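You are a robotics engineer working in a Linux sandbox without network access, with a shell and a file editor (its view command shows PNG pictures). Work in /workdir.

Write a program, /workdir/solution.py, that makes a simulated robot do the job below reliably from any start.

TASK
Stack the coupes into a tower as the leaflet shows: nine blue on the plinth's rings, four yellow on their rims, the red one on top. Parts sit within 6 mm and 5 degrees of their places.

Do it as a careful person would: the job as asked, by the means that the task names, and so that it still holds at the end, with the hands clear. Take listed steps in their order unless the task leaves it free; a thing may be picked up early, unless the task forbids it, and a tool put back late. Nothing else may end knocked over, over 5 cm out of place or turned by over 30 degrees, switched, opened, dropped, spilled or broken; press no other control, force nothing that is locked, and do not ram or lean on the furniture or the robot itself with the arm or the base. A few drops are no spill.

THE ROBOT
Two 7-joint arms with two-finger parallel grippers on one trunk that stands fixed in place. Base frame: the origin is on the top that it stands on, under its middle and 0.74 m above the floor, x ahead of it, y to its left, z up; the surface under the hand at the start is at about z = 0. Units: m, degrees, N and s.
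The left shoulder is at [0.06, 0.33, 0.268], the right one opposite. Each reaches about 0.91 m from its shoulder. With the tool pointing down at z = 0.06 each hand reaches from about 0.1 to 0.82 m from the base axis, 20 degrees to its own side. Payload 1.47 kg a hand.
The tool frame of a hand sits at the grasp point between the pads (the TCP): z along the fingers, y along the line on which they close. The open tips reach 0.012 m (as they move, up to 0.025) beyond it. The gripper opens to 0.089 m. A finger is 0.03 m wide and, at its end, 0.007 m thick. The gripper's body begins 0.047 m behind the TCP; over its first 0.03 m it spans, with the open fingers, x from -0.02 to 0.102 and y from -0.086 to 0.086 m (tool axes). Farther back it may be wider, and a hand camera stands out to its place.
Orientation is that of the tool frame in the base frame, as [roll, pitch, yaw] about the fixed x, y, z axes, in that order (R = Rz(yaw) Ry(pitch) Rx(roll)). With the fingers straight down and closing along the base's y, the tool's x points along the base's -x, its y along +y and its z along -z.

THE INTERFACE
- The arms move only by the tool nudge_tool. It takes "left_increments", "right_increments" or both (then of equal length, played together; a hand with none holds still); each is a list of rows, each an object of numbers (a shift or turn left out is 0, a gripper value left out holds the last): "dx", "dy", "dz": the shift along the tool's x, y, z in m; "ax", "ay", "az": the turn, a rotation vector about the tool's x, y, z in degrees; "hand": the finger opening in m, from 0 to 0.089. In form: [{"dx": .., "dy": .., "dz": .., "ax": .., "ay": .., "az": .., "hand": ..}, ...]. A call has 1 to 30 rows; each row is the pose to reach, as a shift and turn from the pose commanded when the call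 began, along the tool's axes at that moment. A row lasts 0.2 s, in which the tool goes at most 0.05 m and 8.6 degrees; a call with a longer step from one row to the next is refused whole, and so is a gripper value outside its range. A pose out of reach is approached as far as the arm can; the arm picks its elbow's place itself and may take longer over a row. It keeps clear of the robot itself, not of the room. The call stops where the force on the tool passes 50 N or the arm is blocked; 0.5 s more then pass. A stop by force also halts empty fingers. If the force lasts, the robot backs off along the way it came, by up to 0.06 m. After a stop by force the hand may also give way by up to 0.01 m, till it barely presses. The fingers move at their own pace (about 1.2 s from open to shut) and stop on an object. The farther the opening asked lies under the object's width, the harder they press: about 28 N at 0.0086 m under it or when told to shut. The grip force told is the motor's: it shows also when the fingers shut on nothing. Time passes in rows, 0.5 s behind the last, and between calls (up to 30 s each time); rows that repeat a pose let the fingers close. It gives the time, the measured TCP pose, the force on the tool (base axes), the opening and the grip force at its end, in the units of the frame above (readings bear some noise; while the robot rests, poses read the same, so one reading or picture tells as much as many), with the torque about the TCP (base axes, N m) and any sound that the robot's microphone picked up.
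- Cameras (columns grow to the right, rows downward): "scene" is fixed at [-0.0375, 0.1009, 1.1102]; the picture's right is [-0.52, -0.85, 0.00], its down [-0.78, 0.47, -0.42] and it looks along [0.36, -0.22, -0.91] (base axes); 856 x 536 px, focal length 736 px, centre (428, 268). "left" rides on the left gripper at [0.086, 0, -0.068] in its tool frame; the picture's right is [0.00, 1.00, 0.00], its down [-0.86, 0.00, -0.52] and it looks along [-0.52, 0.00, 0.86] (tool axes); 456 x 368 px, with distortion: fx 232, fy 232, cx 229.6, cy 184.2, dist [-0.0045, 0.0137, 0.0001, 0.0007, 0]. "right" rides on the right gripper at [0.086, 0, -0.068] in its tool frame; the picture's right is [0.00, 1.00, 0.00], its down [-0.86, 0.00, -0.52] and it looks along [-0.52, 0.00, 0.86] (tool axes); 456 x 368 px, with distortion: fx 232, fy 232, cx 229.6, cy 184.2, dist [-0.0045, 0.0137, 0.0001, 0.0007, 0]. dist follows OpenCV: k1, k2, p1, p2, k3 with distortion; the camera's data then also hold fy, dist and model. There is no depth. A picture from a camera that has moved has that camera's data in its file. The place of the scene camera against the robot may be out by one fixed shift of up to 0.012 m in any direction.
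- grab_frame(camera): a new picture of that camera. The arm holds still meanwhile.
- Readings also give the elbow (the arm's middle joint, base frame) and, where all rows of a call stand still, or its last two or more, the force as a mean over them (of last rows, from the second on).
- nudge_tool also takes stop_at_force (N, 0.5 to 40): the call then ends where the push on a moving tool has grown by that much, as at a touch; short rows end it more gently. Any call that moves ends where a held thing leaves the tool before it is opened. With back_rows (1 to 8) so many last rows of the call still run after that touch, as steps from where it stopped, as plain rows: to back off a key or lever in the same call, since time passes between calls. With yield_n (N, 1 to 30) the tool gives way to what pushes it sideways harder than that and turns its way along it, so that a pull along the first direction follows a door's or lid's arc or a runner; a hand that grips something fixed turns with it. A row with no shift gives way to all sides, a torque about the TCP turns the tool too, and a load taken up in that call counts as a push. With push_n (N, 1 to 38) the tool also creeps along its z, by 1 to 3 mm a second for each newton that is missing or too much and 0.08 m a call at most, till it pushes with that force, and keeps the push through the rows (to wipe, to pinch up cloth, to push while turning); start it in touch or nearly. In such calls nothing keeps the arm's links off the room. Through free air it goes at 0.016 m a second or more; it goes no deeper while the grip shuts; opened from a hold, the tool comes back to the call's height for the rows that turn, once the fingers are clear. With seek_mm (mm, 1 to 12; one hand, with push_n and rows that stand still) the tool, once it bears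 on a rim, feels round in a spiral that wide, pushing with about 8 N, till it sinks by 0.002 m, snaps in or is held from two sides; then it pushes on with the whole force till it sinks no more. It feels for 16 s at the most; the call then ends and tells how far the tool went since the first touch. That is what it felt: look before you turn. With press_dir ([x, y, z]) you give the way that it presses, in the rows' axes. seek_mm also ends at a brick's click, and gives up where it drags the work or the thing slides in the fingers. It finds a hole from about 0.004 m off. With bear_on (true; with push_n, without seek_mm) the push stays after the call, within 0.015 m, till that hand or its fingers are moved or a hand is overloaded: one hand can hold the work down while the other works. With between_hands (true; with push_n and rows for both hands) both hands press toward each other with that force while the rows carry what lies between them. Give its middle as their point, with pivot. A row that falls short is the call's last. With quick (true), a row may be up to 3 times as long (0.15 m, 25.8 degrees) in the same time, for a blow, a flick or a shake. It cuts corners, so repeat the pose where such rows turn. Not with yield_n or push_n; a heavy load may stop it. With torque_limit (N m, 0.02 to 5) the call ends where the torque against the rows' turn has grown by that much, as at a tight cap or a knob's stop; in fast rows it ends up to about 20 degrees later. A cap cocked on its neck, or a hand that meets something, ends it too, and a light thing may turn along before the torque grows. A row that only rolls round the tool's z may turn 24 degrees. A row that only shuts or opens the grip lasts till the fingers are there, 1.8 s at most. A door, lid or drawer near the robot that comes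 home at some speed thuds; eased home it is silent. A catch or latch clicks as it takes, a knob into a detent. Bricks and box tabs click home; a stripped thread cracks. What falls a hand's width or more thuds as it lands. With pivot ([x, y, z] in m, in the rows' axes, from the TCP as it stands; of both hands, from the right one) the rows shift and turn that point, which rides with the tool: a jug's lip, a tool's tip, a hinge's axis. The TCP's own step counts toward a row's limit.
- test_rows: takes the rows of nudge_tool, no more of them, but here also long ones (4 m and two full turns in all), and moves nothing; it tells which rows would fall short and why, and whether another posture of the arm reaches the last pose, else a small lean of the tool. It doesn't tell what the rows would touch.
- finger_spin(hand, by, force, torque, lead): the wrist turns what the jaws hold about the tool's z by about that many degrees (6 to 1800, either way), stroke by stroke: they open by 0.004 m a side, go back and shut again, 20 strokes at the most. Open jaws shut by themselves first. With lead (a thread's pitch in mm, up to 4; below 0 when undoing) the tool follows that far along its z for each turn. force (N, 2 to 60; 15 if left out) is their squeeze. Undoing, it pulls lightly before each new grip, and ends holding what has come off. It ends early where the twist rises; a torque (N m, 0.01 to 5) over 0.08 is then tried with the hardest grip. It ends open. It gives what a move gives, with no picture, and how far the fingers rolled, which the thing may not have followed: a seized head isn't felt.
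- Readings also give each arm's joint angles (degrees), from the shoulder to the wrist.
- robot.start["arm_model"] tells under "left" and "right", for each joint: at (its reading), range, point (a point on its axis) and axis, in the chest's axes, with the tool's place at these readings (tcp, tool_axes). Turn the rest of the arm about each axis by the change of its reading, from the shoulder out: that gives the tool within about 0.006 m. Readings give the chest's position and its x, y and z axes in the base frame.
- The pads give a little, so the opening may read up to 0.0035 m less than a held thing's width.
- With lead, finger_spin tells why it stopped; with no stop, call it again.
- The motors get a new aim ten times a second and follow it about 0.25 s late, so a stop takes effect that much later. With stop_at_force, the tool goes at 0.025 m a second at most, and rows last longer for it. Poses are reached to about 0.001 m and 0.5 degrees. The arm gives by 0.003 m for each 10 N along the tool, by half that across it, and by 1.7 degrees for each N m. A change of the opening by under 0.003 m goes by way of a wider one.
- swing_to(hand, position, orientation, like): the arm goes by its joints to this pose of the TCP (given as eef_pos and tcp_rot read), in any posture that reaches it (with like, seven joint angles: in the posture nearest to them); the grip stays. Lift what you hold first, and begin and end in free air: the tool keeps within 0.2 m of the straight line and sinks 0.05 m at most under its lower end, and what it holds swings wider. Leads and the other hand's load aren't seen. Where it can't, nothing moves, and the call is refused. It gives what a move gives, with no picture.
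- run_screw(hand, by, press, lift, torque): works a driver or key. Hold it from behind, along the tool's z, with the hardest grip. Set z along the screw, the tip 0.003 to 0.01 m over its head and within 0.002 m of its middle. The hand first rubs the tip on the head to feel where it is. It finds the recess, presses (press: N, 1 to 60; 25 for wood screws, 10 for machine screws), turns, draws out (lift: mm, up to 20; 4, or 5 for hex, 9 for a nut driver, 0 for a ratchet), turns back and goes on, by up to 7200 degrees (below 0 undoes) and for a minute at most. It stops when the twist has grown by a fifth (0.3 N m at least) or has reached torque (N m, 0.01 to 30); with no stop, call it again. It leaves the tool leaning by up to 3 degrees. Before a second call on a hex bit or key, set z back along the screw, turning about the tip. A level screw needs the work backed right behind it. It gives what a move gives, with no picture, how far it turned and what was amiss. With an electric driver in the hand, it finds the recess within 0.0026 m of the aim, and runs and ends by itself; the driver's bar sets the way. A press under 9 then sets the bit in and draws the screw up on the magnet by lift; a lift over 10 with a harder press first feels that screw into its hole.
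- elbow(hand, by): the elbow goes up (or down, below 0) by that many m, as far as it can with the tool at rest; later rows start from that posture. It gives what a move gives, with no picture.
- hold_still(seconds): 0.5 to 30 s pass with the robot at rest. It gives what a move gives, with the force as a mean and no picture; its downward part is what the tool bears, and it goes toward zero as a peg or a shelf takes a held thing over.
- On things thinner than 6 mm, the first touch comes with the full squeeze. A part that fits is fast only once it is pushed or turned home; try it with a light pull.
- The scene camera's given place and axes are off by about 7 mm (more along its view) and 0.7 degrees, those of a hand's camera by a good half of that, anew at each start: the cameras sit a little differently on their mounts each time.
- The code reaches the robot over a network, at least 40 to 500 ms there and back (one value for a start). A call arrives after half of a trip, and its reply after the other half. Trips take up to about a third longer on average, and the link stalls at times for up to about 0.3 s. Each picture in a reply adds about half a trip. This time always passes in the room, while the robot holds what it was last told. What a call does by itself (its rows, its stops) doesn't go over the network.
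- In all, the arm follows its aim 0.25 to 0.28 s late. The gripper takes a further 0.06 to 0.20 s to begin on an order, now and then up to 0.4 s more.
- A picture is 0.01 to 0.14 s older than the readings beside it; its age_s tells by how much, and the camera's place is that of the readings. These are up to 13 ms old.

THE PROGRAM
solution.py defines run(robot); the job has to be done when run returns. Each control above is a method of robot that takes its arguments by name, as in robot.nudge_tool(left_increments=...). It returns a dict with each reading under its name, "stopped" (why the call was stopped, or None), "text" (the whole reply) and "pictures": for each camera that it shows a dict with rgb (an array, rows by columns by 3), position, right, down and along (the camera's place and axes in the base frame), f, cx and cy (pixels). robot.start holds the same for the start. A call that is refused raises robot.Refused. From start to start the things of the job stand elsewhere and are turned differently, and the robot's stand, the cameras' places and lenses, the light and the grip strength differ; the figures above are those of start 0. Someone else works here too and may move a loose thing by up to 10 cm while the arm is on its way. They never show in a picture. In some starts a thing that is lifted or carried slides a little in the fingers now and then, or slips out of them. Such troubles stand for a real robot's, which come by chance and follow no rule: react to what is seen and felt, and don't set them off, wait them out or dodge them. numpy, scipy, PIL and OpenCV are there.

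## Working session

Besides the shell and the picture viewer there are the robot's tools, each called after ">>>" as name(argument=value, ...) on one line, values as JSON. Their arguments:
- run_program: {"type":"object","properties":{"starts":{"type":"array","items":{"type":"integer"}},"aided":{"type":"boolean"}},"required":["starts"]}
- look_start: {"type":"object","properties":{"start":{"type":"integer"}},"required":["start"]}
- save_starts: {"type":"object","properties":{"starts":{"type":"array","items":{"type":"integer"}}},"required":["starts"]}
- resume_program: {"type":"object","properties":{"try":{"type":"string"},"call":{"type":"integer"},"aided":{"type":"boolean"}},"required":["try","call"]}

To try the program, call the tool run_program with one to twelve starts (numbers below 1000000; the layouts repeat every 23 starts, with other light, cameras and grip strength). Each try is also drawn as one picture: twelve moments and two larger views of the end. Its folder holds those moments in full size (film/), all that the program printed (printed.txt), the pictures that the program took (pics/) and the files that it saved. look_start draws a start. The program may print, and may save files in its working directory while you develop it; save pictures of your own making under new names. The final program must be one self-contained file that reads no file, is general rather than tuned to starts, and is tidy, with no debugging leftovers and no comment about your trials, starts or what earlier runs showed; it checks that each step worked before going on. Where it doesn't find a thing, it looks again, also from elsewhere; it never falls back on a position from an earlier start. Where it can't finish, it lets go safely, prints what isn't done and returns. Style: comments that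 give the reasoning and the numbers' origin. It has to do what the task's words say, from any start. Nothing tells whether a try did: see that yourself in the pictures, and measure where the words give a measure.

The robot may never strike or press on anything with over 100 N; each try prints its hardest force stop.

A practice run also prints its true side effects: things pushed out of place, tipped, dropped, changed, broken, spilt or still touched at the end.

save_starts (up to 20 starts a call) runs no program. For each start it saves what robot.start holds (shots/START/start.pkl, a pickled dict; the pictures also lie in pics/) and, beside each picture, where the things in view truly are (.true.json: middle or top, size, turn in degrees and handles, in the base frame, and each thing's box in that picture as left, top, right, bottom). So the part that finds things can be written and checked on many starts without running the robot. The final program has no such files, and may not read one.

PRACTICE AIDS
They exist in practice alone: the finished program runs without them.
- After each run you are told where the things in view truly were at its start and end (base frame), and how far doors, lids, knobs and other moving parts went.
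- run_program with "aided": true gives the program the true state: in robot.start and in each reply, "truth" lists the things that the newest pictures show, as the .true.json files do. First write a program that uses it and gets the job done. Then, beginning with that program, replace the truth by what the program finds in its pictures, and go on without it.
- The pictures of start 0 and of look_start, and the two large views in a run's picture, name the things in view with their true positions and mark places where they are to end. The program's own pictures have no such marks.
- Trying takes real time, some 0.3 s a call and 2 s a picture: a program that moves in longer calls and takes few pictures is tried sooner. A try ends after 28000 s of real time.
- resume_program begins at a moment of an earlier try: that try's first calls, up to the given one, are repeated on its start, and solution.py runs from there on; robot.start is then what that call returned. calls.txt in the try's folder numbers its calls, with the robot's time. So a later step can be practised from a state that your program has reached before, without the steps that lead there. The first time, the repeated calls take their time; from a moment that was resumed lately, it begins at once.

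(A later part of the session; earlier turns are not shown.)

```bash
cd /workdir; grep -c OK /tmp/mock/t1/all.txt; grep -v " OK " /tmp/mock/t1/all.txt; cat runs/034_start207/dbg.txt | cut -c1-220 | head -150
```

```text
79
RESULT 12 L14 BAD 14 [(2, [0.038, 0.126], -52)] SLIP T T T T T T T T T T T T T [[0.038, 0.126, -52]] cpu 13
[0] room: leaflet [ 0.502 -0.192  0.   ] walls [-0.808  0.432] 0.75
[0] guesses [(array([ 0.375, -0.198, -2.41 ,  0.011]), 216), (array([ 0.364, -0.19 , -2.647,  0.022]), 211), (array([ 0.434, -0.198, -2.074,  0.02 ]), 121)]
[0] home left [  0.36   0.28   0.36 180.     0.   -10.  ] [  9.99 -34.08   0.   125.88   0.    88.21  -0.  ]
[0] home right [  0.12  -0.68   0.36 180.     0.   -80.  ] [  4.21 -51.59 -50.   114.13 -37.82 101.86  38.63]
[12] cal left 211 [ 0.3711 -0.1982 -1.9965  0.0163]
[12] cal left 195 [ 0.3821 -0.2029 -2.0439  0.0175]
[12] cal left 206 [ 0.3846 -0.1918 -2.0433  0.0182]
[12] room: leaflet [ 0.51  -0.188  0.   ] walls [-0.808  0.432] 0.75
[12] home left [  0.36   0.28   0.36 180.     0.   -10.  ] [  9.99 -34.08   0.   125.88   0.    88.21  -0.  ]
[12] home right [  0.12  -0.68   0.36 180.     0.   -80.  ] [  4.21 -51.59 -50.   114.13 -37.82 101.86  38.63]
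[30] cal right 216 [ 0.3827 -0.1985 -2.4044  0.0108]
[30] cal right 192 [ 0.3814 -0.191  -2.3731  0.0106]
[30] cal right 209 [ 0.3748 -0.194  -2.347   0.0105]
[30] room: leaflet [ 0.51  -0.188  0.   ] walls [-0.808  0.432] 0.75
[39] cal scene 210 [ 0.3642 -0.1905 -2.648   0.0222]
[39] cal left 0 [-0.094  0.734  1.     0.012]
[39] cal right 0 [ 0.442 -0.206 -1.     0.012]
[39] room: leaflet [ 0.51  -0.188  0.   ] walls [-0.812  0.428] 0.8
[39] room: leaflet [ 0.51  -0.188  0.   ] walls [-0.82  0.42] 0.92
[39] home left [  0.41   0.27   0.36 180.     0.   -10.  ] [  9.99 -22.54   0.   117.42   0.    85.13  -0.  ]
[39] home right [  0.12  -0.68   0.36 180.     0.   -80.  ] [  4.21 -51.59 -50.   114.13 -37.82 101.86  38.63]
[39]   new blue [0.461 0.186 0.   ] left 1.0
[39]   new blue [0.429 0.02  0.   ] left 0.79
[39]   new blue [ 0.28  -0.388  0.   ] right 0.84
[39]   new blue [ 0.519 -0.612  0.   ] right 1.0
[39]   new blue [ 0.451 -0.45   0.   ] right 1.0
[39]   new blue [ 0.397 -0.614  0.   ] right 1.0
[39]   new yellow [ 0.4   -0.354  0.   ] right 1.0
[39]   new blue [0.247 0.039 0.   ] left 0.82
[39]   new blue [ 0.078 -0.202  0.   ] left 0.82
[39]   new yellow [ 0.111 -0.113  0.   ] left 0.59
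[39]   new red [ 0.207 -0.227  0.   ] left 0.9
[39]   new blue [0.218 0.144 0.   ] left 0.9
[39]   new yellow [0.35  0.185 0.   ] left 1.0
[39]   new yellow [ 0.153 -0.442  0.   ] right 0.99
[39] front [1. 1.] [25.6 26.3 13.3 13.1] 
 [[0.2 0.9 0.9 0.9 0.9 0.9 0.9 0.9 0.9 0.2 0.9 0.9 0.9 0.3]
 [0.6 0.9 0.9 0.9 0.9 0.9 0.9 0.9 0.9 0.2 0.9 0.9 0.9 0.2]]
[39] plinth at [ 0.379  -0.1957 -2.5345  0.012 ], rings fit to 0.24 mm; leaflet at [ 0.51  -0.188  0.   ]; middle -0.200 {'left': [-3.7, 4.6, 8.4, -0.2, -0.4, -0.8], 'right': [4.4, 3.8, 0.5, 0.0, 0.3, 0.0], 'scene': [2.8
[53] pick right blue [ 0.0809 -0.2026  0.    ] moved [ 1.4 -0.9  0. ] gap 0.0539 27.9 twist 15 pitch 20.0
[57]   held [0.5 0.5 1. ] tilt 0.8 0.81 gap 0.0539
[60]   down True [-0.3 -0.2  0.5]
[63] None: off by [-0.2 -1.3  0. ] mm 0.93 right 108.2 [ 0.2   -0.125  0.   ]
[70] pick right yellow [ 0.1515 -0.4405  0.    ] moved [-0.1  0.3  0. ] gap 0.0551 28.1 twist 0 pitch 20.0
[74]   held [-0.3 -0.8  0. ] tilt 0.7 0.81 gap 0.0551
[77]   down True [0.2 0.9 0.1]
[80] None: off by [-0.1  0.8  0. ] mm 0.92 right 139.6 [ 0.23  -0.515  0.   ]
[85] pick right blue [ 0.1998 -0.126   0.    ] moved [0.  0.3 0. ] gap 0.0541 28.4 twist 0 pitch 0.0
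[89]   held [2.7 0.1 2.8] tilt 1.1 0.98 gap 0.0541
[89]   plinth 139 [ 0.2 -0.2  0.1  0.8]
[92]   down True [ 0.3 -0.1  3.2]
[93]   held [-0.4  0.3  2.6] tilt 0.8 1.0 gap 0.0541
[96] blue at [-1.0, -1.0]: off by [-0.8 -0.6 -0. ] mm 0.76 right 167.9 [ 0.3143 -0.2549  0.012 ]
[103] pick right blue [ 0.2793 -0.3885  0.    ] moved [ 0.3 -2.3  0. ] gap 0.054 28.1 twist 30 pitch 0.0
[107]   held [1.9 1.1 3.2] tilt 0.8 0.95 gap 0.054
[110]   down True [-0.   0.3  3.5]
[111]   held [ 0.  -0.2  2.9] tilt 0.8 0.98 gap 0.054
[114] blue at [0.0, -1.0]: off by [-0.7 -0.8 -0. ] mm 0.73 right 195.0 [ 0.3762 -0.2576  0.012 ]
[119] pick right blue [ 0.4504 -0.45    0.    ] moved [-0.6  0.3  0. ] gap 0.0554 27.1 twist 30 pitch 0.0
[123]   held [2.5 1.1 3.1] tilt 0.1 0.93 gap 0.0554
[126]   down True [ 0.6 -0.   3.4]
[127]   held [-0.5 -0.5  2.9] tilt 0.8 0.98 gap 0.0554
[130] blue at [1.0, -1.0]: off by [-0.4 -1.3 -0. ] mm 0.65 right 220.7 [ 0.4382 -0.2603  0.012 ]
[137] pick right blue [0.4297 0.0206 0.    ] moved [ 0.3 -0.9  0. ] gap 0.0539 27.3 twist 15 pitch 0.0
[141]   held [1.4 0.2 3.4] tilt 0.4 1.0 gap 0.0539
[144]   down True [-0.3 -0.1  3.8]
[145]   held [-0.  -0.6  1.8] tilt 0.6 0.98 gap 0.0539
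[148] blue at [-1.0, 0.0]: off by [-0.9 -0.8 -0. ] mm 0.81 right 248.2 [ 0.317  -0.1929  0.012 ]
[153] pick right blue [ 0.397  -0.6127  0.    ] moved [0.  0.3 0. ] gap 0.0546 27.8 twist 15 pitch 0.0
[157]   held [1.  1.3 4.6] tilt 2.4 0.86 gap 0.0546
[159]   down True [0.5 0.4 5.2]
[160]   held [-0.4 -1.2  2.8] tilt 0.1 0.98 gap 0.0546
[163] blue at [0.0, 0.0]: off by [-0.9 -1.  -0. ] mm 0.78 right 275.4 [ 0.379  -0.1957  0.012 ]
[168] pick right blue [ 0.5185 -0.6105  0.    ] moved [-0.5  1.   0. ] gap 0.0556 27.9 twist 15 pitch 0.0
[172]   held [0.7 0.8 3.7] tilt 0.2 0.95 gap 0.0556
[175]   down True [ 0.2 -0.7  4.6]
[176]   held [-0.2 -1.   2.5] tilt 1.3 0.95 gap 0.0556
[179] blue at [1.0, 0.0]: off by [-0.2 -2.  -0. ] mm 0.7 right 302.8 [ 0.4409 -0.1984  0.012 ]
[186] pick right blue [0.2475 0.0384 0.    ] moved [ 1.7 -0.2  0. ] gap 0.0552 28.1 twist 15 pitch 0.0
[190]   held [1.2 0.9 3.4] tilt 0.7 0.95 gap 0.0552
[193]   down True [0.4 0.1 3.2]
[194]   held [-0.4 -0.4  1.2] tilt 1.1 1.0 gap 0.0552
[197] blue at [-1.0, 1.0]: off by [-1.2 -0.1 -0. ] mm 0.76 right 330.0 [ 0.3198 -0.131   0.012 ]
[207] pick left blue [0.2199 0.1462 0.    ] moved [-1.4  0.4  0. ] gap 0.0549 27.8 twist 0 pitch 0.0
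[211]   held [0.8 1.  3.1] tilt 1.7 0.92 gap 0.0549
[214]   down True [ 0.6 -0.   3. ]
[215]   held [-0.8 -0.8  2. ] tilt 0.7 0.98 gap 0.0549
[218] blue at [0.0, 1.0]: off by [-0.9 -1.5 -0. ] mm 0.74 left 366.2 [ 0.3817 -0.1337  0.012 ]
[218]   no fetch left [0.459 0.184 0.   ] 89 0 -> [ 0.444 -0.136  0.012] 93 no last [ 0.047 -0.001  0.085  0.029  0.156] [  0.46   0.19   0.14 180.     0.    69.89]
[218]   no fetch left [0.459 0.184 0.   ] 59 0 -> [ 0.444 -0.136  0.012] 93 no last [ 0.047 -0.004  0.086  0.03   0.156] [  0.46   0.19   0.14 180.     0.    39.89]
[218]   no fetch left [0.459 0.184 0.   ] 119 0 -> [ 0.444 -0.136  0.012] 93 no last [ 0.047 -0.008  0.082  0.027  0.143] [  0.46   0.19   0.12 180.     0.    99.89]
[218]   no fetch left [0.459 0.184 0.   ] 30 0 -> [ 0.444 -0.136  0.012] 93 no last [ 0.047 -0.     0.088  0.031  0.164] [  0.46   0.18   0.14 180.     0.     9.89]
[218]   no fetch left [0.459 0.184 0.   ] 89 0 -> [0.53  0.115 0.   ] 89 no last [ 0.047 -0.001  0.085  0.029  0.156] [  0.46   0.19   0.14 180.     0.    69.89]
[218]   no fetch left [0.459 0.184 0.   ] 89 0 -> [0.44 0.07 0.  ] 89 no last [ 0.047 -0.001  0.085  0.029  0.156] [  0.46   0.19   0.14 180.     0.    69.89]
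[218]   no fetch left [0.459 0.184 0.   ] 104 0 -> [0.53  0.115 0.   ] 135 no last [ 0.047 -0.01   0.082  0.028  0.143] [  0.46   0.19   0.12 180.     0.    84.89]
[218]   no fetch left [0.459 0.184 0.   ] 74 0 -> [0.44 0.07 0.  ] 45 no last [ 0.047 -0.003  0.085  0.03   0.156] [  0.46   0.19   0.14 180.     0.    54.89]
[228] pick left blue [0.4596 0.1858 0.    ] moved [0.9 1.8 0. ] gap 0.0396 0.1 twist -30 pitch 20.0
[228] TROUBLE the fingers did not close on the coupe [  0.464   0.181   0.07  180.     20.036 -50.036] 
[232]   hint [0.46  0.186] ['blue']
[235]   new blue [0.472 0.248 0.   ] left 0.97
[235] searched; missing [] 6
[257]   tower blue at [-1.0, -1.0] 0.82 [-1.2  0.2  0. ] [-2.  -0.4 -0. ]
[257]   tower blue at [-1.0, 0.0] 0.73 [-0.9  0.   0. ] [-1.9 -0.8 -0. ]
[257]   tower blue at [-1.0, 1.0] 0.75 [-0.5  0.5  0. ] [-1.6  0.4 -0. ]
[257]   tower blue at [0.0, -1.0] 0.64 [-1.2 -0.   0. ] [-1.8 -0.9 -0. ]
[257]   tower blue at [0.0, 0.0] 0.71 [-0.4  0.1  0. ] [-1.3 -0.9 -0. ]
[257]   tower blue at [0.0, 1.0] 0.86 [0.8 0.8 0. ] [-0.1 -0.7 -0. ]
[257]   tower blue at [1.0, -1.0] 0.79 [-0.8  0.2  0. ] [-1.2 -1.  -0. ]
[257]   tower blue at [1.0, 0.0] 0.8 [-0.4  0.5  0. ] [-0.6 -1.4 -0. ]
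[257]   no fetch left [0.472 0.248 0.   ] 59 0 -> [ 0.444 -0.136  0.012] 93 no last [ 0.047 -0.001  0.085  0.029  0.164] [  0.48   0.25   0.14 180.     0.    48.72]
[257]   no fetch left [0.472 0.248 0.   ] 89 0 -> [ 0.444 -0.136  0.012] 93 no last [ 0.047 -0.003  0.083  0.027  0.156] [  0.47   0.25   0.14 180.     0.    78.72]
[257]   no fetch left [0.472 0.248 0.   ] 0 0 -> [ 0.444 -0.136  0.012] 93 no last [ 0.047 -0.004  0.086  0.03   0.164] [  0.48   0.25   0.14 180.     0.   -11.28]
[257]   no fetch left [0.472 0.248 0.   ] 30 0 -> [ 0.444 -0.136  0.012] 93 no last [ 0.047 -0.003  0.086  0.03   0.164] [  0.48   0.25   0.14 180.     0.    18.72]
[257]   no fetch left [0.472 0.248 0.   ] 0 0 -> [0.515 0.13  0.   ] 0 no last [ 0.047 -0.004  0.086  0.03   0.164] [  0.48   0.25   0.14 180.     0.   -11.28]
[257]   no fetch left [0.472 0.248 0.   ] 59 0 -> [0.515 0.13  0.   ] 45 no last [ 0.047 -0.001  0.085  0.029  0.164] [  0.48   0.25   0.14 180.     0.    48.72]
[257]   no fetch left [0.472 0.248 0.   ] 59 0 -> [0.515 0.13  0.   ] 89 no last [ 0.047 -0.001  0.085  0.029  0.164] [  0.48   0.25   0.14 180.     0.    48.72]
[257]   no fetch left [0.472 0.248 0.   ] 59 0 -> [0.515 0.13  0.   ] 0 no last [ 0.047 -0.001  0.085  0.029  0.164] [  0.48   0.25   0.14 180.     0.    48.72]
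[257]   no fetch left [0.472 0.248 0.   ] 0 20 -> [0.47 0.16 0.  ] 0 no link
[260]    no way left [  0.5    0.24   0.14 180.    20.   -11.28] no link
[260] TROUBLE the left hand has no way to the blue coupe 
[261]   no fetch left [0.472 0.248 0.   ] 59 0 -> [ 0.444 -0.136  0.012] 93 no last [ 0.047 -0.001  0.085  0.029  0.164] [  0.48   0.25   0.14 180.     0.    48.72]
[261]   no fetch left [0.472 0.248 0.   ] 89 0 -> [ 0.444 -0.136  0.012] 93 no last [ 0.047 -0.003  0.083  0.027  0.156] [  0.47   0.25   0.14 180.     0.    78.72]
[261]   no fetch left [0.472 0.248 0.   ] 0 0 -> [ 0.444 -0.136  0.012] 93 no last [ 0.047 -0.004  0.086  0.03   0.164] [  0.48   0.25   0.14 180.     0.   -11.28]
[261]   no fetch left [0.472 0.248 0.   ] 30 0 -> [ 0.444 -0.136  0.012] 93 no last [ 0.047 -0.003  0.086  0.03   0.164] [  0.48   0.25   0.14 180.     0.    18.72]
[261]   DETOUR left 4 False
[270] pick left blue [0.4708 0.2475 0.    ] moved [-1.1 -0.3  0. ] gap 0.0549 27.9 twist 30 pitch 20.0
[274]   held [1.9 2.5 1.2] tilt 0.9 0.83 gap 0.0549
[277]   down True [-0.4  0.4  1.6]
[278]   held [-0.3 -1.1  1.9] tilt 0.2 0.73 gap 0.0549
[281] blue at [1.0, 1.0]: off by [-2.  -2.1 -0. ] mm 0.69 left 479.8 [ 0.4436 -0.1365  0.012 ]
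[281]   DETOUR left 4 False
[303]   tower blue at [-1.0, -1.0] 0.78 [-1.   0.1  0. ] [-1.9 -0.4 -0. ]
[303]   tower blue at [-1.0, 0.0] 0.72 [-0.8  0.   0. ] [-1.8 -0.8 -0. ]
[303]   tower blue at [-1.0, 1.0] 0.78 [-0.5  0.4  0. ] [-1.6  0.3 -0. ]
[303]   tower blue at [0.0, -1.0] 0.66 [-1.1 -0.   0. ] [-1.7 -0.9 -0. ]
[303]   tower blue at [0.0, 0.0] 0.63 [-0.6  0.1  0. ] [-1.4 -0.9 -0. ]
[303]   tower blue at [0.0, 1.0] 0.76 [0.7 0.6 0. ] [-0.2 -0.9 -0. ]
[303]   tower blue at [1.0, -1.0] 0.78 [-0.6  0.3  0. ] [-1. -1. -0.]
[303]   tower blue at [1.0, 0.0] 0.73 [-0.2  0.1  0. ] [-0.4 -1.9 -0. ]
[303]   tower blue at [1.0, 1.0] 0.79 [1.2 1.1 0. ] [-0.9 -1.  -0. ]
[308] pick right yellow [ 0.4005 -0.3542  0.    ] moved [ 0.9 -0.4  0. ] gap 0.0555 28.0 twist 74 pitch 0.0
[312]   held [ 1.  -0.2  0.6] tilt 1.1 1.0 gap 0.0555
[315]   down True [-0.2 -0.4  0.8]
[316]   held [-0.5 -0.1  0.9] tilt 1.1 0.98 gap 0.0555
[319] yellow at [-0.5, -0.5]: off by [-0.8 -0.6  0. ] mm 0.94 right 533.2 [ 0.3466 -0.2253  0.09  ]
[324] pick right yellow [ 0.1126 -0.1129  0.    ] moved [ 0.6 -0.5  0. ] gap 0.0555 27.9 twist 15 pitch 0.0
[328]   held [ 0.8 -0.1  0.5] tilt 0.3 0.98 gap 0.0549
[331]   down True [0.9 0.1 1. ]
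[332]   held [-0.5 -0.5  1.1] tilt 0.9 0.98 gap 0.0549
[335] yellow at [-0.5, 0.5]: off by [-0.2 -0.7  0. ] mm 0.89 right 557.2 [ 0.3494 -0.1633  0.09  ]
```

```bash
cd /workdir; cat dev/p4_job.py
```

```text
# ---------------------------------------------------------------- choosing the next move

GRIP_HEIGHT = HEIGHT - 0.010   # there the pads cover the bowl's straight wall
CRAMPED = 0.215                # nearer to its own base than this, an arm can't point straight down
PITCHES = (0, 20, -20, 32, -32, 44, -44, -55)   # further down, the camera would meet the table
LEANS = (32, -44, -32, 20, -55)                 # a quarter turn on, these leave the hand the most room
BARRED = 20.0                  # a cost far over that of any pose that an arm can hold

Move = namedtuple("Move", "arm coupe pick put sole slot")


def by_foot(pose, coupe):
    """Whether the fingers close along the axis of a coupe on its side, and so on the disc of its foot."""
    return abs(axes_of(pose).apply(coupe.axis, inverse=True)[1]) > 0.7


def grip_pose(coupe, pitch, yaw):
    """The tool round a bowl, 5 mm toward the camera and so away from the neighbours in the tower.

    Or on a foot, as deep as keeps the tips, 0.025 beyond the TCP, 3 mm off the stem.
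    """
    pose = np.array([0, 0, 0, 180.0, pitch, yaw])
    height, offset = (FOOT_THICKNESS / 2, (0, 0, -0.032)) if by_foot(pose, coupe) else (GRIP_HEIGHT, (0.005, 0, -0.004))
    return shifted(pose, coupe.along(height) + axes_of(pose).apply(offset))


def can_set(pose, coupe, stand):
    """Whether the hand, which turns with the coupe, stays above it when that is stood up, or else laid down."""
    _, across, along = axes_of(pose).apply(coupe.axis, inverse=True)
    return -along > 0.3 and abs(across) < 0.2 if stand else abs(along) < 0.85


def set_down(pose, coupe, sole):
    """The tool pose that brings the coupe, held as it is at `pose`, to `sole`.

    It comes upright or, if the sole is to be a bowl's radius up, on its side with the hand on top.
    """
    up = coupe.axis
    if sole[2] == BOWL_RADIUS:
        up = np.cross(np.cross(up, axes_of(pose).apply([0, 0, -1.0])), up)
    turn = Rotation.align_vectors([0, 0, 1.0], up)[0]
    if turn.magnitude() < np.radians(3 if sole[2] else 8):
        # That is within the error of measuring it, and on the table a coupe rights itself from more.
        turn = Rotation.identity()
    return continued(np.append(sole + turn.apply(pose[:3] - coupe.sole), (turn * axes_of(pose)).as_euler("xyz", degrees=True)), pose)


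def over(pick):
    """The pose from which a coupe gets a last look, with the whole hand over the rims."""
    return backed(pick, max(LOW + hand_depth(pick), pick[2] + 0.06))


def alike(pose, other, distance, angle):
    return np.linalg.norm(pose[:3] - other[:3]) < distance and np.abs(pose[4:] - other[4:]).sum() < angle


class Planner:
    """Chooses which arm takes which coupe where, and with what grip."""

    def __init__(self, arms, scene, pilot):
        self.arms, self.scene, self.pilot = arms, scene, pilot
        self.forget()
        # Bowls stand 6 mm apart, too close for a finger. So each level grows from one corner
        # along a diagonal, with the fingers across it and the camera ahead, where it sees the
        # foot on bare slate. Take the diagonal that suits the arms best.
        fronts = [cell for cell in RINGS if cell.all()]
        tables = [self.slot_costs(front) for front in fronts]
        scores = [table.min(0).sum() + 0.1 * table.sum() + abs(wrap(scene.plinth[2] + heading(front))) / 45
                  for front, table in zip(fronts, tables)]
        self.front, costs = fronts[np.argmin(scores)], tables[np.argmin(scores)]
        self.can_fill = {arm: {slot for slot, cost in zip(scene.slots, row) if cost < BARRED} for arm, row in zip(arms, costs)}
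        dbg("front", self.front, np.round(scores, 1), "\n", costs.round(1))  #D

    def forget(self):
        """Start afresh with what keeps the moves from going round in circles."""
        self.failed = {arm: [] for arm in self.arms}   # picks and puts that went wrong
        self.spots_used = []
        self.stalls = Counter()   # by the tower's size: how often no coupe could go straight in

    def put_cost(self, arm, slot, coupes):
        """The cost of the best put from straight above among these coupes, BARRED if there is none."""
        coupe = Coupe(slot.colour, self.scene.sole_of(slot))
        puts = self.slot_puts(arm, coupe, grip_pose(coupe, 0, 0), slot, self.scene.points(coupes))
        return min([cost for cost, _ in puts], default=BARRED)

    def slot_costs(self, front):
        """[arm, slot]: the put's cost if the tower grows toward this corner."""
        self.front, scene = front, self.scene
        return np.array([[self.put_cost(arm, slot, [Coupe(other.colour, scene.sole_of(other)) for other in scene.slots
                                                    if self.precedes(other, slot)]) for slot in scene.slots] for arm in self.arms])

    def precedes(self, slot, other):
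        return slot.level < other.level or (slot.level == other.level and slot is not other
                                            and ((other.cell - slot.cell) * self.front >= 0).all())

    def next_slots(self):
        gaps = self.scene.gaps()
        return [slot for slot in gaps if not any(self.precedes(other, slot) for other in gaps)]

    def littered(self):
        """Whether a fallen coupe lies where the tower would wall it in."""
        return any(coupe.fallen and self.scene.off_plinth(coupe.along(HEIGHT / 2)) < 0.05 for coupe in self.scene.loose)

    @property
    def ahead(self):
        return self.scene.plinth[2] + heading(self.front)

    def entry(self, move):
        """The pose in which the coupe is measured before it goes in: up a little, and ahead."""
        return shifted(move.put, (*(0.02 * unit(self.ahead) * bool(move.slot)), OVER))

    # ------------------------------------------------------------ grips

    def ranked(self, arm, poses, points):
        """(cost, pose) of those poses that the arm can hold with its hand off these points."""
        points = points[np.linalg.norm(points[:, :2] - poses[0][:2], axis=1) < 0.3]
        for pose in poses:
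            # The wrist ends at 175 degrees, and near that the elbow swings wide.
            if abs(arm.twist(pose)) > 140 or any(alike(pose, other, 0.02, 17) for other in self.failed[arm]):
                continue
            if (room := clearance(pose, points)) > 0.002 and self.pilot.strain(arm, pose) < np.inf:
                yield 0.005 / min(room, 0.02) + self.pilot.strain(arm, pose), pose

    def grip(self, coupe, pitch, yaw):
        """The pose for a grip, raised if the fingers, which grow 2 mm as they shut, would meet table or plinth."""
        pose = grip_pose(coupe, pitch, yaw)
        floor = PLINTH_TOP * (self.scene.off_plinth(hand_corners(pose)[:2]).min() < 0.012)
        return raised(pose, np.clip(floor + 0.005 + hand_depth(pose) - pose[2], 0, 0.015))

    def picks(self, arm, coupe, pitch, points):
        bearing = arm.bearing(coupe.sole)
        if coupe.lying:
            # The fingers close square to its axis, or so little askew that both pads still meet the bowl.
            # Closing along it, on the foot, lets the hand lean sideways into corners.
            turns = np.array([0, 20, -20] + [90] * int(abs(coupe.tilt - 90) < 15))
            twists = wrap(heading(coupe.axis) + np.append(turns, turns + 180) - bearing)
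        elif self.scene.off_plinth(coupe.sole) < 0:
            twists = wrap(self.ahead + np.arange(0, 360, 15) - bearing)
        else:
            twists = np.arange(-135, 136, 15)
        return self.ranked(arm, [self.grip(coupe, pitch, bearing + twist) for twist in twists], points)

    def puts(self, arm, coupe, pick, sole, twists, points):
        pose = set_down(pick, coupe, sole)
        return self.ranked(arm, [np.array([*(sole[:2] + turned(pose[:2] - sole[:2], yaw - pose[5])), *pose[2:5], yaw])
                                 for yaw in arm.bearing(sole) + np.asarray(twists)], points)

    def slot_puts(self, arm, coupe, pick, slot, points):
        sole = self.scene.sole_of(slot)
        twists = wrap(self.ahead - arm.bearing(sole) + np.array([0, -20, 20, -40, 40, -60, 60, 180]))
        return [(cost + abs(wrap(pose[5] - self.ahead)) / 30, pose) for cost, pose in self.puts(arm, coupe, pick, sole, twists, points)]

    def grasps(self, arm, coupe, pitches, points, stand=True):
        """Lists of (cost, pose) picks that can stand the coupe up, or else lay it down; those in one list hold it alike."""
        if arm.load:
            if can_set(arm.pose, coupe, stand):
                yield [(0.0, arm.pose)]
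            return
        for pitch in pitches:
            picks = list(self.picks(arm, coupe, pitch, points))
            if coupe.lying:
                yield from ([pick] for pick in picks if can_set(pick[1], coupe, stand))
            elif picks and can_set(picks[0][1], coupe, stand):
                yield picks

    def pairings(self, arm, coupe, picks, puts, useful=lambda move: True):
        """A few unlike and useful combinations of (cost, pose) picks and (cost, pose, sole, slot) puts."""
        options = [(pick_cost + put_cost + (abs(arm.twist(pick) - arm.twist(put)) + abs(arm.twist(pick) - arm.twist(arm.pose))) / 300,
                    Move(arm, coupe, pick, put, sole, slot)) for pick_cost, pick in picks for put_cost, put, sole, slot in puts]
        tried = []
        for _, move in sorted(options, key=lambda option: option[0]):
            if (len(tried) < 4 and not any(alike(move.pick, other.pick, 0.02, 25) and alike(move.put, other.put, 0.05, 30)
                                           for other in tried) and useful(move)):
                tried.append(move)
                yield move

    # ------------------------------------------------------------ moves

    def into_tower(self, coupes, arms, pitches=(0,)):
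        """Moves that bring one of these coupes straight into the tower, best first."""
        slots = self.next_slots()

        def effort(pair):
            """Near coupes first, with the nearer arm and few changes of arm. An arm that can
            fill only some slots goes first, lest its coupes have to be handed over."""
            arm, coupe = pair
            return (np.linalg.norm(coupe.sole[:2] - self.scene.plinth[:2]) + 0.4 * (arm in self.pilot.at_home)
                    + 3 * max(arm.reach(coupe.sole) - self.pilot.other(arm).reach(coupe.sole), 0)
                    - any(slot.colour == coupe.colour and slot not in self.can_fill[arm] for slot in self.scene.gaps()))

        for arm, coupe in sorted(product(arms, coupes), key=effort):
            if coupe.colour == slots[0].colour and not coupe.fallen and not self.littered():
                points = self.scene.points(self.scene.coupes(but=coupe))
                for picks in self.grasps(arm, coupe, pitches, points):
                    # The slots nearest the arm's base are best left to the other arm.
                    yield from self.pairings(arm, coupe, picks, [
                        (cost - arm.reach(pose), pose, self.scene.sole_of(slot), slot)
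                        for slot in slots for cost, pose in self.slot_puts(arm, coupe, picks[0][1], slot, points)])

    def free_spots(self, arm, coupe, taker, shunned, extra):
        """(cost, sole) of spots on the table where the taker can grip a coupe, the near and roomy ones first."""
        scene, spots = self.scene, table_grid(0.015).reshape(-1, 2)
        behind, beside = turned(spots - scene.leaflet[:2], -scene.leaflet[2]).T

        def distance(place):
            return np.linalg.norm(spots - place[:2], axis=1)

        rooms = [  # what a spot has, the least that will do on a crowded table, and what is better
            (scene.off_plinth(spots) - extra, 0.035, 0.06), (WALL - np.abs(spots[:, 1] - scene.walls.mean()), 0.11, 0.14),
            (np.maximum(-behind, np.minimum(np.abs(beside) - 0.23, 0.1 - behind)), 0.04, 0.06), (spots[:, 0], 0.10, 0.12),
            (0.68 - np.maximum(arm.reach(spots), taker.reach(spots)), 0, 0),
            *((each.reach(spots), CRAMPED, CRAMPED + 0.03) for each in self.arms),
            *((distance(other.along(0.04)) - 0.04 * other.fallen, 0.07, 0.085 + extra) for other in scene.coupes(but=coupe)),
            *((distance(place), 0, 0.17) for place in shunned), *((distance(place), 0.02, 0) for place in self.spots_used)]
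        # Each want counts as a way that is longer by 0.3 or more.
        costs = distance(coupe.sole) + sum(np.select([room < least, room < better], [np.inf, 0.3 + 5 * (better - room)])
                                           for room, least, better in rooms)
        points = scene.points(scene.coupes(but=coupe))
        while (cost := costs.min()) < np.inf:
            spot = at_height(spots[costs.argmin()], 0)
            fits = any(self.picks(taker, Coupe(coupe.colour, spot), 0, points))
            costs[distance(spot) < (0.05 if fits else 0.025)] = np.inf
            if fits:
                yield cost, spot

    def aside(self, coupe, arms, shunned, stand=True, takers=()):
        """Moves that stand or lay a coupe on the table, where an arm that can build with it can get it."""
        points = self.scene.points(self.scene.coupes(but=coupe))
        pitches = dict.fromkeys(LEANS + PITCHES) if stand and coupe.lying else PITCHES
        slots = ([slot for slot in self.next_slots() if slot.colour == coupe.colour]
                 or [slot for slot in self.scene.gaps() if slot.colour == coupe.colour])

        def useful(move):
            """A coupe is only laid down so that it can be stood up from there."""
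            laid = carried(coupe, move.pick, move.put)
            return stand or any(can_set(pose, laid, True) for arm, pitch in product(self.arms, LEANS[:3])
                                for _, pose in self.picks(arm, laid, pitch, points))

        for arm in sorted(arms, key=lambda arm: arm.reach(coupe.sole)):
            for taker in takers or sorted((arm, self.pilot.other(arm)), key=lambda taker: -len(self.can_fill[taker] & set(slots))):
                spots = None
                for picks in self.grasps(arm, coupe, pitches, points, stand):
                    if spots is None:
                        # On its side, a coupe reaches 0.055 further from its sole.
                        spots = [(cost, spot + (0, 0, 0 if stand else BOWL_RADIUS))
                                 for cost, spot in islice(self.free_spots(arm, coupe, taker, shunned, 0 if stand else 0.045), 12)]
                    yield from self.pairings(arm, coupe, picks, [
                        (cost + 4 * spot_cost, pose, spot, None) for spot_cost, spot in spots
                        for cost, pose in self.puts(arm, coupe, picks[0][1], spot, np.arange(-135, 136, 45), points)], useful)

    def awkward(self, coupe):
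        """Whether a coupe has fallen, is on the plinth, or can't be gripped from straight above."""
        points = self.scene.points(self.scene.coupes(but=coupe))
        return (coupe.fallen or self.scene.off_plinth(coupe.sole) < 0.02
< truncated lines 257-446 >
... where to look.
        views, leads = [scene.look()], scene.leads[:2]
        while missing := len(scene.missing()):
            hints = chain(leads, *map(scene.hints, views[::-1]))
            hint = next((hint for hint in hints if all(np.linalg.norm(hint - place) > 0.1 for place in empty)), None)
            if hint is not None and len(empty) < 8:
                dbg("  hint", hint.round(3), scene.missing())  #D
                leads = [lead for lead in leads if lead is not hint]
                views += self.examine(hint)
                if len(scene.missing()) >= missing:
                    empty.append(hint)
            elif lookouts:
                arm, place, twist = lookouts.pop(0)
                if self.pilot.go(arm, arm.pose_at((*place, 0.34), twist)):
                    views.append(scene.look(arm))
                    scene.note_coupes(views[-1])
            else:
                break
        scene.leads, self.unfound = [], len(scene.missing())
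        dbg("searched; missing", scene.missing(), len(scene.loose))  #D

    def inspect(self):
        """Look at the tower from all round; if something is amiss, look again once that is sorted out."""
        views = self.views_of(self.scene.plinth[:2], (-120, -40, 40, 120))
        self.in_doubt = bool(self.scene.tower()) and not self.scene.note_tower(list(islice(views, 4)))

    # ------------------------------------------------------------ handling a coupe

    def last_look(self, arm, coupe, pose):
        """Go to a pose over a coupe; returns the coupe as it is seen from there."""
        scene = self.scene
        if not self.pilot.go(arm, pose):
            raise Trouble(f"the {arm.side} hand has no way to the {coupe.colour} coupe")
        # Any coupe may have been moved while the arm was on its way.
        view = scene.look(arm)
        seen, share = scene.resting(view, coupe, reaches=(0.014, 0.008, 0.004, 0.002))
        scene.lose(coupe)
        if share >= 0.5:
            scene.loose.append(seen)
        scene.note_coupes(view)
        if share < 0.5:
            raise Trouble(f"the {coupe.colour} coupe is not where it was seen")
        scene.loose = [other for other in scene.loose if np.linalg.norm(other.along(0.04) - seen.along(0.04)) > 0.04] + [seen]
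        if len(scene.missing()) > self.unfound:
            raise Trouble("another coupe is not where it was seen")
        return seen

    def roll_out(self, coupe):
        """Roll a coupe that lies where no grip fits; returns whether an arm could get at it."""
        for arm, *stroke in islice(self.planner.strokes(coupe), 1):
            seen = self.last_look(arm, coupe, over(stroke[0]))
            first, last = (shifted(pose, seen.along(GRIP_HEIGHT) - coupe.along(GRIP_HEIGHT)) for pose in stroke)
            self.scene.lose(seen)
            if arm.feel_to(raised(first, 0.008), force=3) or not arm.feel_to(raised(first, -0.006), force=2, fine=0.014):
                raise Trouble("the fingertip did not come down on the bowl")
            # 3 N, some times its own weight, make it roll rather than the tip slide.
            arm.send(np.linspace(arm.pose, shifted(arm.pose, (last - first)[:2]), 16), push_n=3)
            arm.move(over(last), step=0.025)
            dbg("ROLLED", arm.side, seen.along(0.039).round(3), (last - first)[:2].round(3))  #D
            return True
        return False

    def fetch(self, move):
        """Go to a coupe, take a last look, and grip it; returns the way on to its place."""
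        arm, scene, coupe = move.arm, self.scene, move.coupe
        seen = self.last_look(arm, coupe, over(move.pick))
        yaw = move.pick[5] + wrap(heading(seen.axis) - heading(coupe.axis)) * coupe.lying
        move = move._replace(coupe=seen, pick=self.planner.grip(seen, move.pick[4], yaw))
        ways = self.planner.ways(move, parked=False)
        if not ways:
            raise Trouble(f"the {coupe.colour} coupe can't be got as planned")
        self.pilot.follow(arm, ways[0].steps)
        scene.lose(seen)
        if foot := by_foot(move.pick, seen):
            arm.set_gap(AJAR)
        if arm.feel_to(move.pick, force=4):
            raise Trouble("the fingers met something on their way down")
        gap = arm.set_gap(0.0 if foot else SHUT)
        dbg("pick", arm.side, coupe.colour, seen.sole.round(4), "moved", ((seen.sole - coupe.sole) * 1000).round(1), "gap", gap, arm.read("grip_force"), "twist", round(arm.twist(move.pick)), "pitch", move.pick[4])  #D
        if not arm.holding or abs(gap - (FOOT_THICKNESS if foot else 2 * BOWL_RADIUS)) > 0.006:
            raise Trouble("the fingers did not close on the coupe")
        arm.held = seen
        return ways[1]

    def measure_held(self, arm, view, rests_at=None):
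        """Update the held coupe's pose from a view; returns whether its outline was found.

        Between the pads it can slide and swing, but hardly go sideways.
        """
        guess, across = arm.held, axes_of(arm.pose).apply([0, 1.0, 0])
        if rests_at is not None:
            guess.sole[2] = rests_at
        swing = guess.axes.apply(across, inverse=True)[:2]
        freedom = np.array([(*np.cross(across, (0, 0, 0.005)), 0, 0), (*across * 0.002, 0, 0),
                            (0, 0, 0.005 if rests_at is None else 0.0003, 0, 0),
                            (0, 0, 0, *swing * 6), (0, 0, 0, -swing[1] * 0.5, swing[0] * 0.5)])
        view, best = self.scene.apart(view, guess), (guess, 0.0)
        for slid, swung in ((0, 0), (-2.5, 0), (2, 0), (0, -2), (0, 2), (0, -4), (0, 4)):
            coupe, share = fit_coupe([view], guess.moved(slid * freedom[2] + swung * freedom[3]), freedom,
                                     reaches=(0.009, 0.005, 0.003, 0.002))
            # A bowl alone fits at any tilt, so a swing needs more of the outline to be believed.
            share -= 0.3 * (coupe.axis @ guess.axis < np.cos(np.radians(6)))
            if share > best[1] and np.linalg.norm(coupe.along(GRIP_HEIGHT) - guess.along(GRIP_HEIGHT)) < 0.024:
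                best = (coupe, share)
            if best[1] > 0.7:
                break
        dbg("  held", ((best[0].sole - guess.sole) * 1000).round(1), "tilt %.1f" % best[0].tilt, round(best[1], 2), "gap", arm.read("finger_gap"))  #D
        if best[1] > 0.4:
            arm.held = best[0]
        return best[1] > 0.4

    def lower(self, arm, sole):
        """Lower the held coupe till it touches down on a sole's place."""
        goal = set_down(arm.pose, arm.held, sole)
        touched = arm.feel_to(raised(goal, 0.005), force=3) or arm.feel_to(raised(goal, -0.006), force=2, fine=0.011)
        dbg("  down", touched, ((arm.held.sole - sole) * 1000).round(1))  #D
        if not touched or arm.held.sole[2] - sole[2] > 0.008:
            raise Trouble("the coupe did not touch down where it should")

    def look_ahead(self, move):
        """From the entry: measure the coupe in the hand, and make sure that its place is as it was."""
        arm, scene = move.arm, self.scene
        view = scene.look(arm)
        self.measure_held(arm, view)
        scene.note_coupes(view)
        if move.slot and not scene.tower():
            plinth, agreeing = follow_plinth(view.without(bodies(scene.held())), scene.plinth)
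            dbg("  plinth", agreeing, ((plinth - scene.plinth) * (1000, 1000, 1, 1000)).round(1))  #D
            if agreeing < 20 or np.linalg.norm(plinth[:2] - scene.plinth[:2]) > 0.003:
                self.planner = None
                raise Trouble("the plinth is not where it was")

    def deliver(self, move, way):
        """Carry the held coupe to its place, set it down by touch, let go and look at it."""
        arm, scene, sole = move.arm, self.scene, move.sole
        self.pilot.follow(arm, way.steps[:-1])
        if arm.feel_to(way.steps[-1], force=3):
            raise Trouble("the coupe met something on its way down")
        self.look_ahead(move)
        goal = set_down(arm.pose, arm.held, sole)
        near = shifted(goal, (*(arm.pose - move.put)[:2] / 5, 0.009))
        if not self.pilot.passable(arm, [near, goal]):
            dbg("  impassable", arm.pose.round(3), goal.round(3), move.put.round(3), *Scout.why)  #D
            raise Trouble("there is no room for the coupe as it is held now")
        if arm.feel_to(near, force=3):
            raise Trouble("the coupe met something on its way in")
        self.lower(arm, sole)
        for _ in range(2 if move.slot else 0):
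            if (not self.measure_held(arm, scene.look(arm), rests_at=sole[2])
                    or (np.linalg.norm((arm.held.sole - sole)[:2]) < CLOSE_ENOUGH / 2 and arm.held.tilt < 3)):
                break
            arm.move(raised(arm.pose, 0.005), raised(set_down(arm.pose, arm.held, sole), 0.008))
            self.lower(arm, sole)
        arm.let_go()
        scene.leads.insert(0, sole[:2])
        if not move.slot:
            self.planner.spots_used.append(sole)
        arm.move(backed(arm.pose, arm.pose[2] + 0.045), step=0.025)
        if sole[2] == BOWL_RADIUS:
            # On its side it rolls a little way, so it counts as missing till a search has found it.
            return
        seen, share = scene.resting(scene.look(arm), Coupe(move.coupe.colour, sole))
        dbg(f"{move.slot}: off by {((seen.sole - sole) * 1000).round(1)} mm", round(share, 2), arm.side, arm.reading["t"], sole.round(4))  #D
        if share < 0.4:
            raise Trouble("the coupe is not where it was let go")
        if move.slot and np.linalg.norm(seen.sole - sole) < CLOSE_ENOUGH:
            move.slot.coupe, self.impasses = seen, 0
            # Each level gets a look before anything is built on it.
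            self.in_doubt |= all(gap.level != move.slot.level for gap in scene.gaps())
        else:
            scene.loose.append(seen)

    def carry_out(self, move):
        arm, failed = move.arm, self.planner.failed[move.arm]
        try:
            if arm.load:
                self.pilot.make_way_for(arm)
                ways = self.planner.ways(move, parked=False)
                if not ways:
                    raise Trouble("there is no way to set the coupe down")
            self.deliver(move, ways[1] if arm.load else self.fetch(move))
        except self.mishaps:
            # The next try must differ, unless the coupe just slipped out.
            if arm.holding or not arm.load:
                failed.append(move.put if arm.load else move.pick)
            raise

    # ------------------------------------------------------------ the whole

    def park_all(self):
        # One arm may have to wait till the other is out of its way.
        for arm in self.arms * 2:
            self.pilot.park(arm)

    def recover(self):
        """After trouble: get the hands clear, and find out what they hold."""
        # A coupe that has fallen rolls for up to three seconds.
        reading = self.robot.hold_still(seconds=3)
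        for arm in self.arms:
            arm.settle(reading, arm.pose)
            if arm.load and arm.holding:
                arm.move(raised(arm.pose, 0.015))
                self.measure_held(arm, self.scene.look(arm))
                continue
            if arm.load:
                self.scene.leads.insert(0, arm.pose[:2])
            if arm.load or arm.read("finger_gap") < OPEN - 0.005:
                arm.let_go()
            if arm.pose[2] < LOW + hand_depth(arm.pose) - 0.01:
                arm.move(over(arm.pose), step=0.025)
        # What fell, or was met, may have upset the tower.
        self.in_doubt |= len(self.scene.missing()) > self.unfound

    def loosen(self):
        """No move was found: change what may stand in the way; returns whether anything is left to try."""
        self.impasses += 1
        blockers = [slot for slot in self.scene.slots if slot.coupe
                    and (self.planner.littered() or any(self.planner.precedes(gap, slot) for gap in self.scene.gaps()))]
        dbg("IMPASSE", self.impasses, [(c.colour, c.sole.round(3), round(c.tilt)) for c in self.scene.loose], [str(s) for s in self.planner.next_slots()], self.scene.missing())  #D
        if self.impasses < 6 and any(self.roll_out(coupe) for coupe in self.scene.loose if coupe.lying):
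            return True
        if self.impasses > 1 and blockers and not self.scene.missing():
            # The fingers don't fit into a hole in the tower, or round a coupe that lies against
            # it. So the tower comes down, from where it ended, till they do.
            self.scene.vacate(max(blockers, key=lambda slot: (slot.level, slot.cell @ self.planner.front)))
        elif self.impasses > 2:
            return False
        for coupe in filter(lambda coupe: coupe.fallen, self.scene.loose):
            # It may have been seen wrongly, or have rolled on since.
            self.scene.lose(coupe)
        self.planner.forget()
        self.unfound = 0
        self.park_all()
        return True

    def step(self):
        """Do what is most urgent; returns whether there is more to do."""
        scene = self.scene
        self.unfound = min(self.unfound, len(scene.missing()))
        if not self.planner:
            self.survey()
        elif len(scene.missing()) > self.unfound and not scene.held():
            self.search()
        elif self.in_doubt and not scene.held():
            self.inspect()
        elif not scene.gaps():
            return False
        elif move := self.planner.choose():
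            self.carry_out(move)
        else:
            return self.loosen()
        return True

    def finish(self):
        """Set down what is still in a hand, right where it is, and take the hands away."""
        for arm in self.arms:
            if arm.load:
                with suppress(*self.mishaps):
                    arm.feel_to(raised(arm.pose, -arm.held.shell()[:, 2].min() - 0.005), force=2)
                with suppress(*self.mishaps):
                    arm.let_go()
                    arm.move(backed(arm.pose, arm.pose[2] + 0.06), step=0.025)
        with suppress(*self.mishaps):
            self.park_all()

    def build(self):
        # Fourteen coupes take some 20 steps, and a mishap 3 to 5 more.
        in_a_row = 0
        for _ in range(90):
            try:
                if in_a_row:
                    self.recover()
                if not self.step():
                    break
                in_a_row = 0
            except self.mishaps as trouble:
                print(f"Trouble: {trouble}.")
                dbg("TROUBLE", trouble, *(arm.pose.round(3) for arm in self.arms if arm not in self.pilot.at_home), "" if isinstance(trouble, Trouble) else __import__("traceback").format_exc())  #D
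                in_a_row += 1
                if in_a_row > 7:
                    break
        self.finish()
        gaps = self.scene.gaps()
        print("Not done: " + ", ".join(map(str, gaps)) + "." if gaps else "The tower stands.")


def run(robot):
    Job(robot).build()
```

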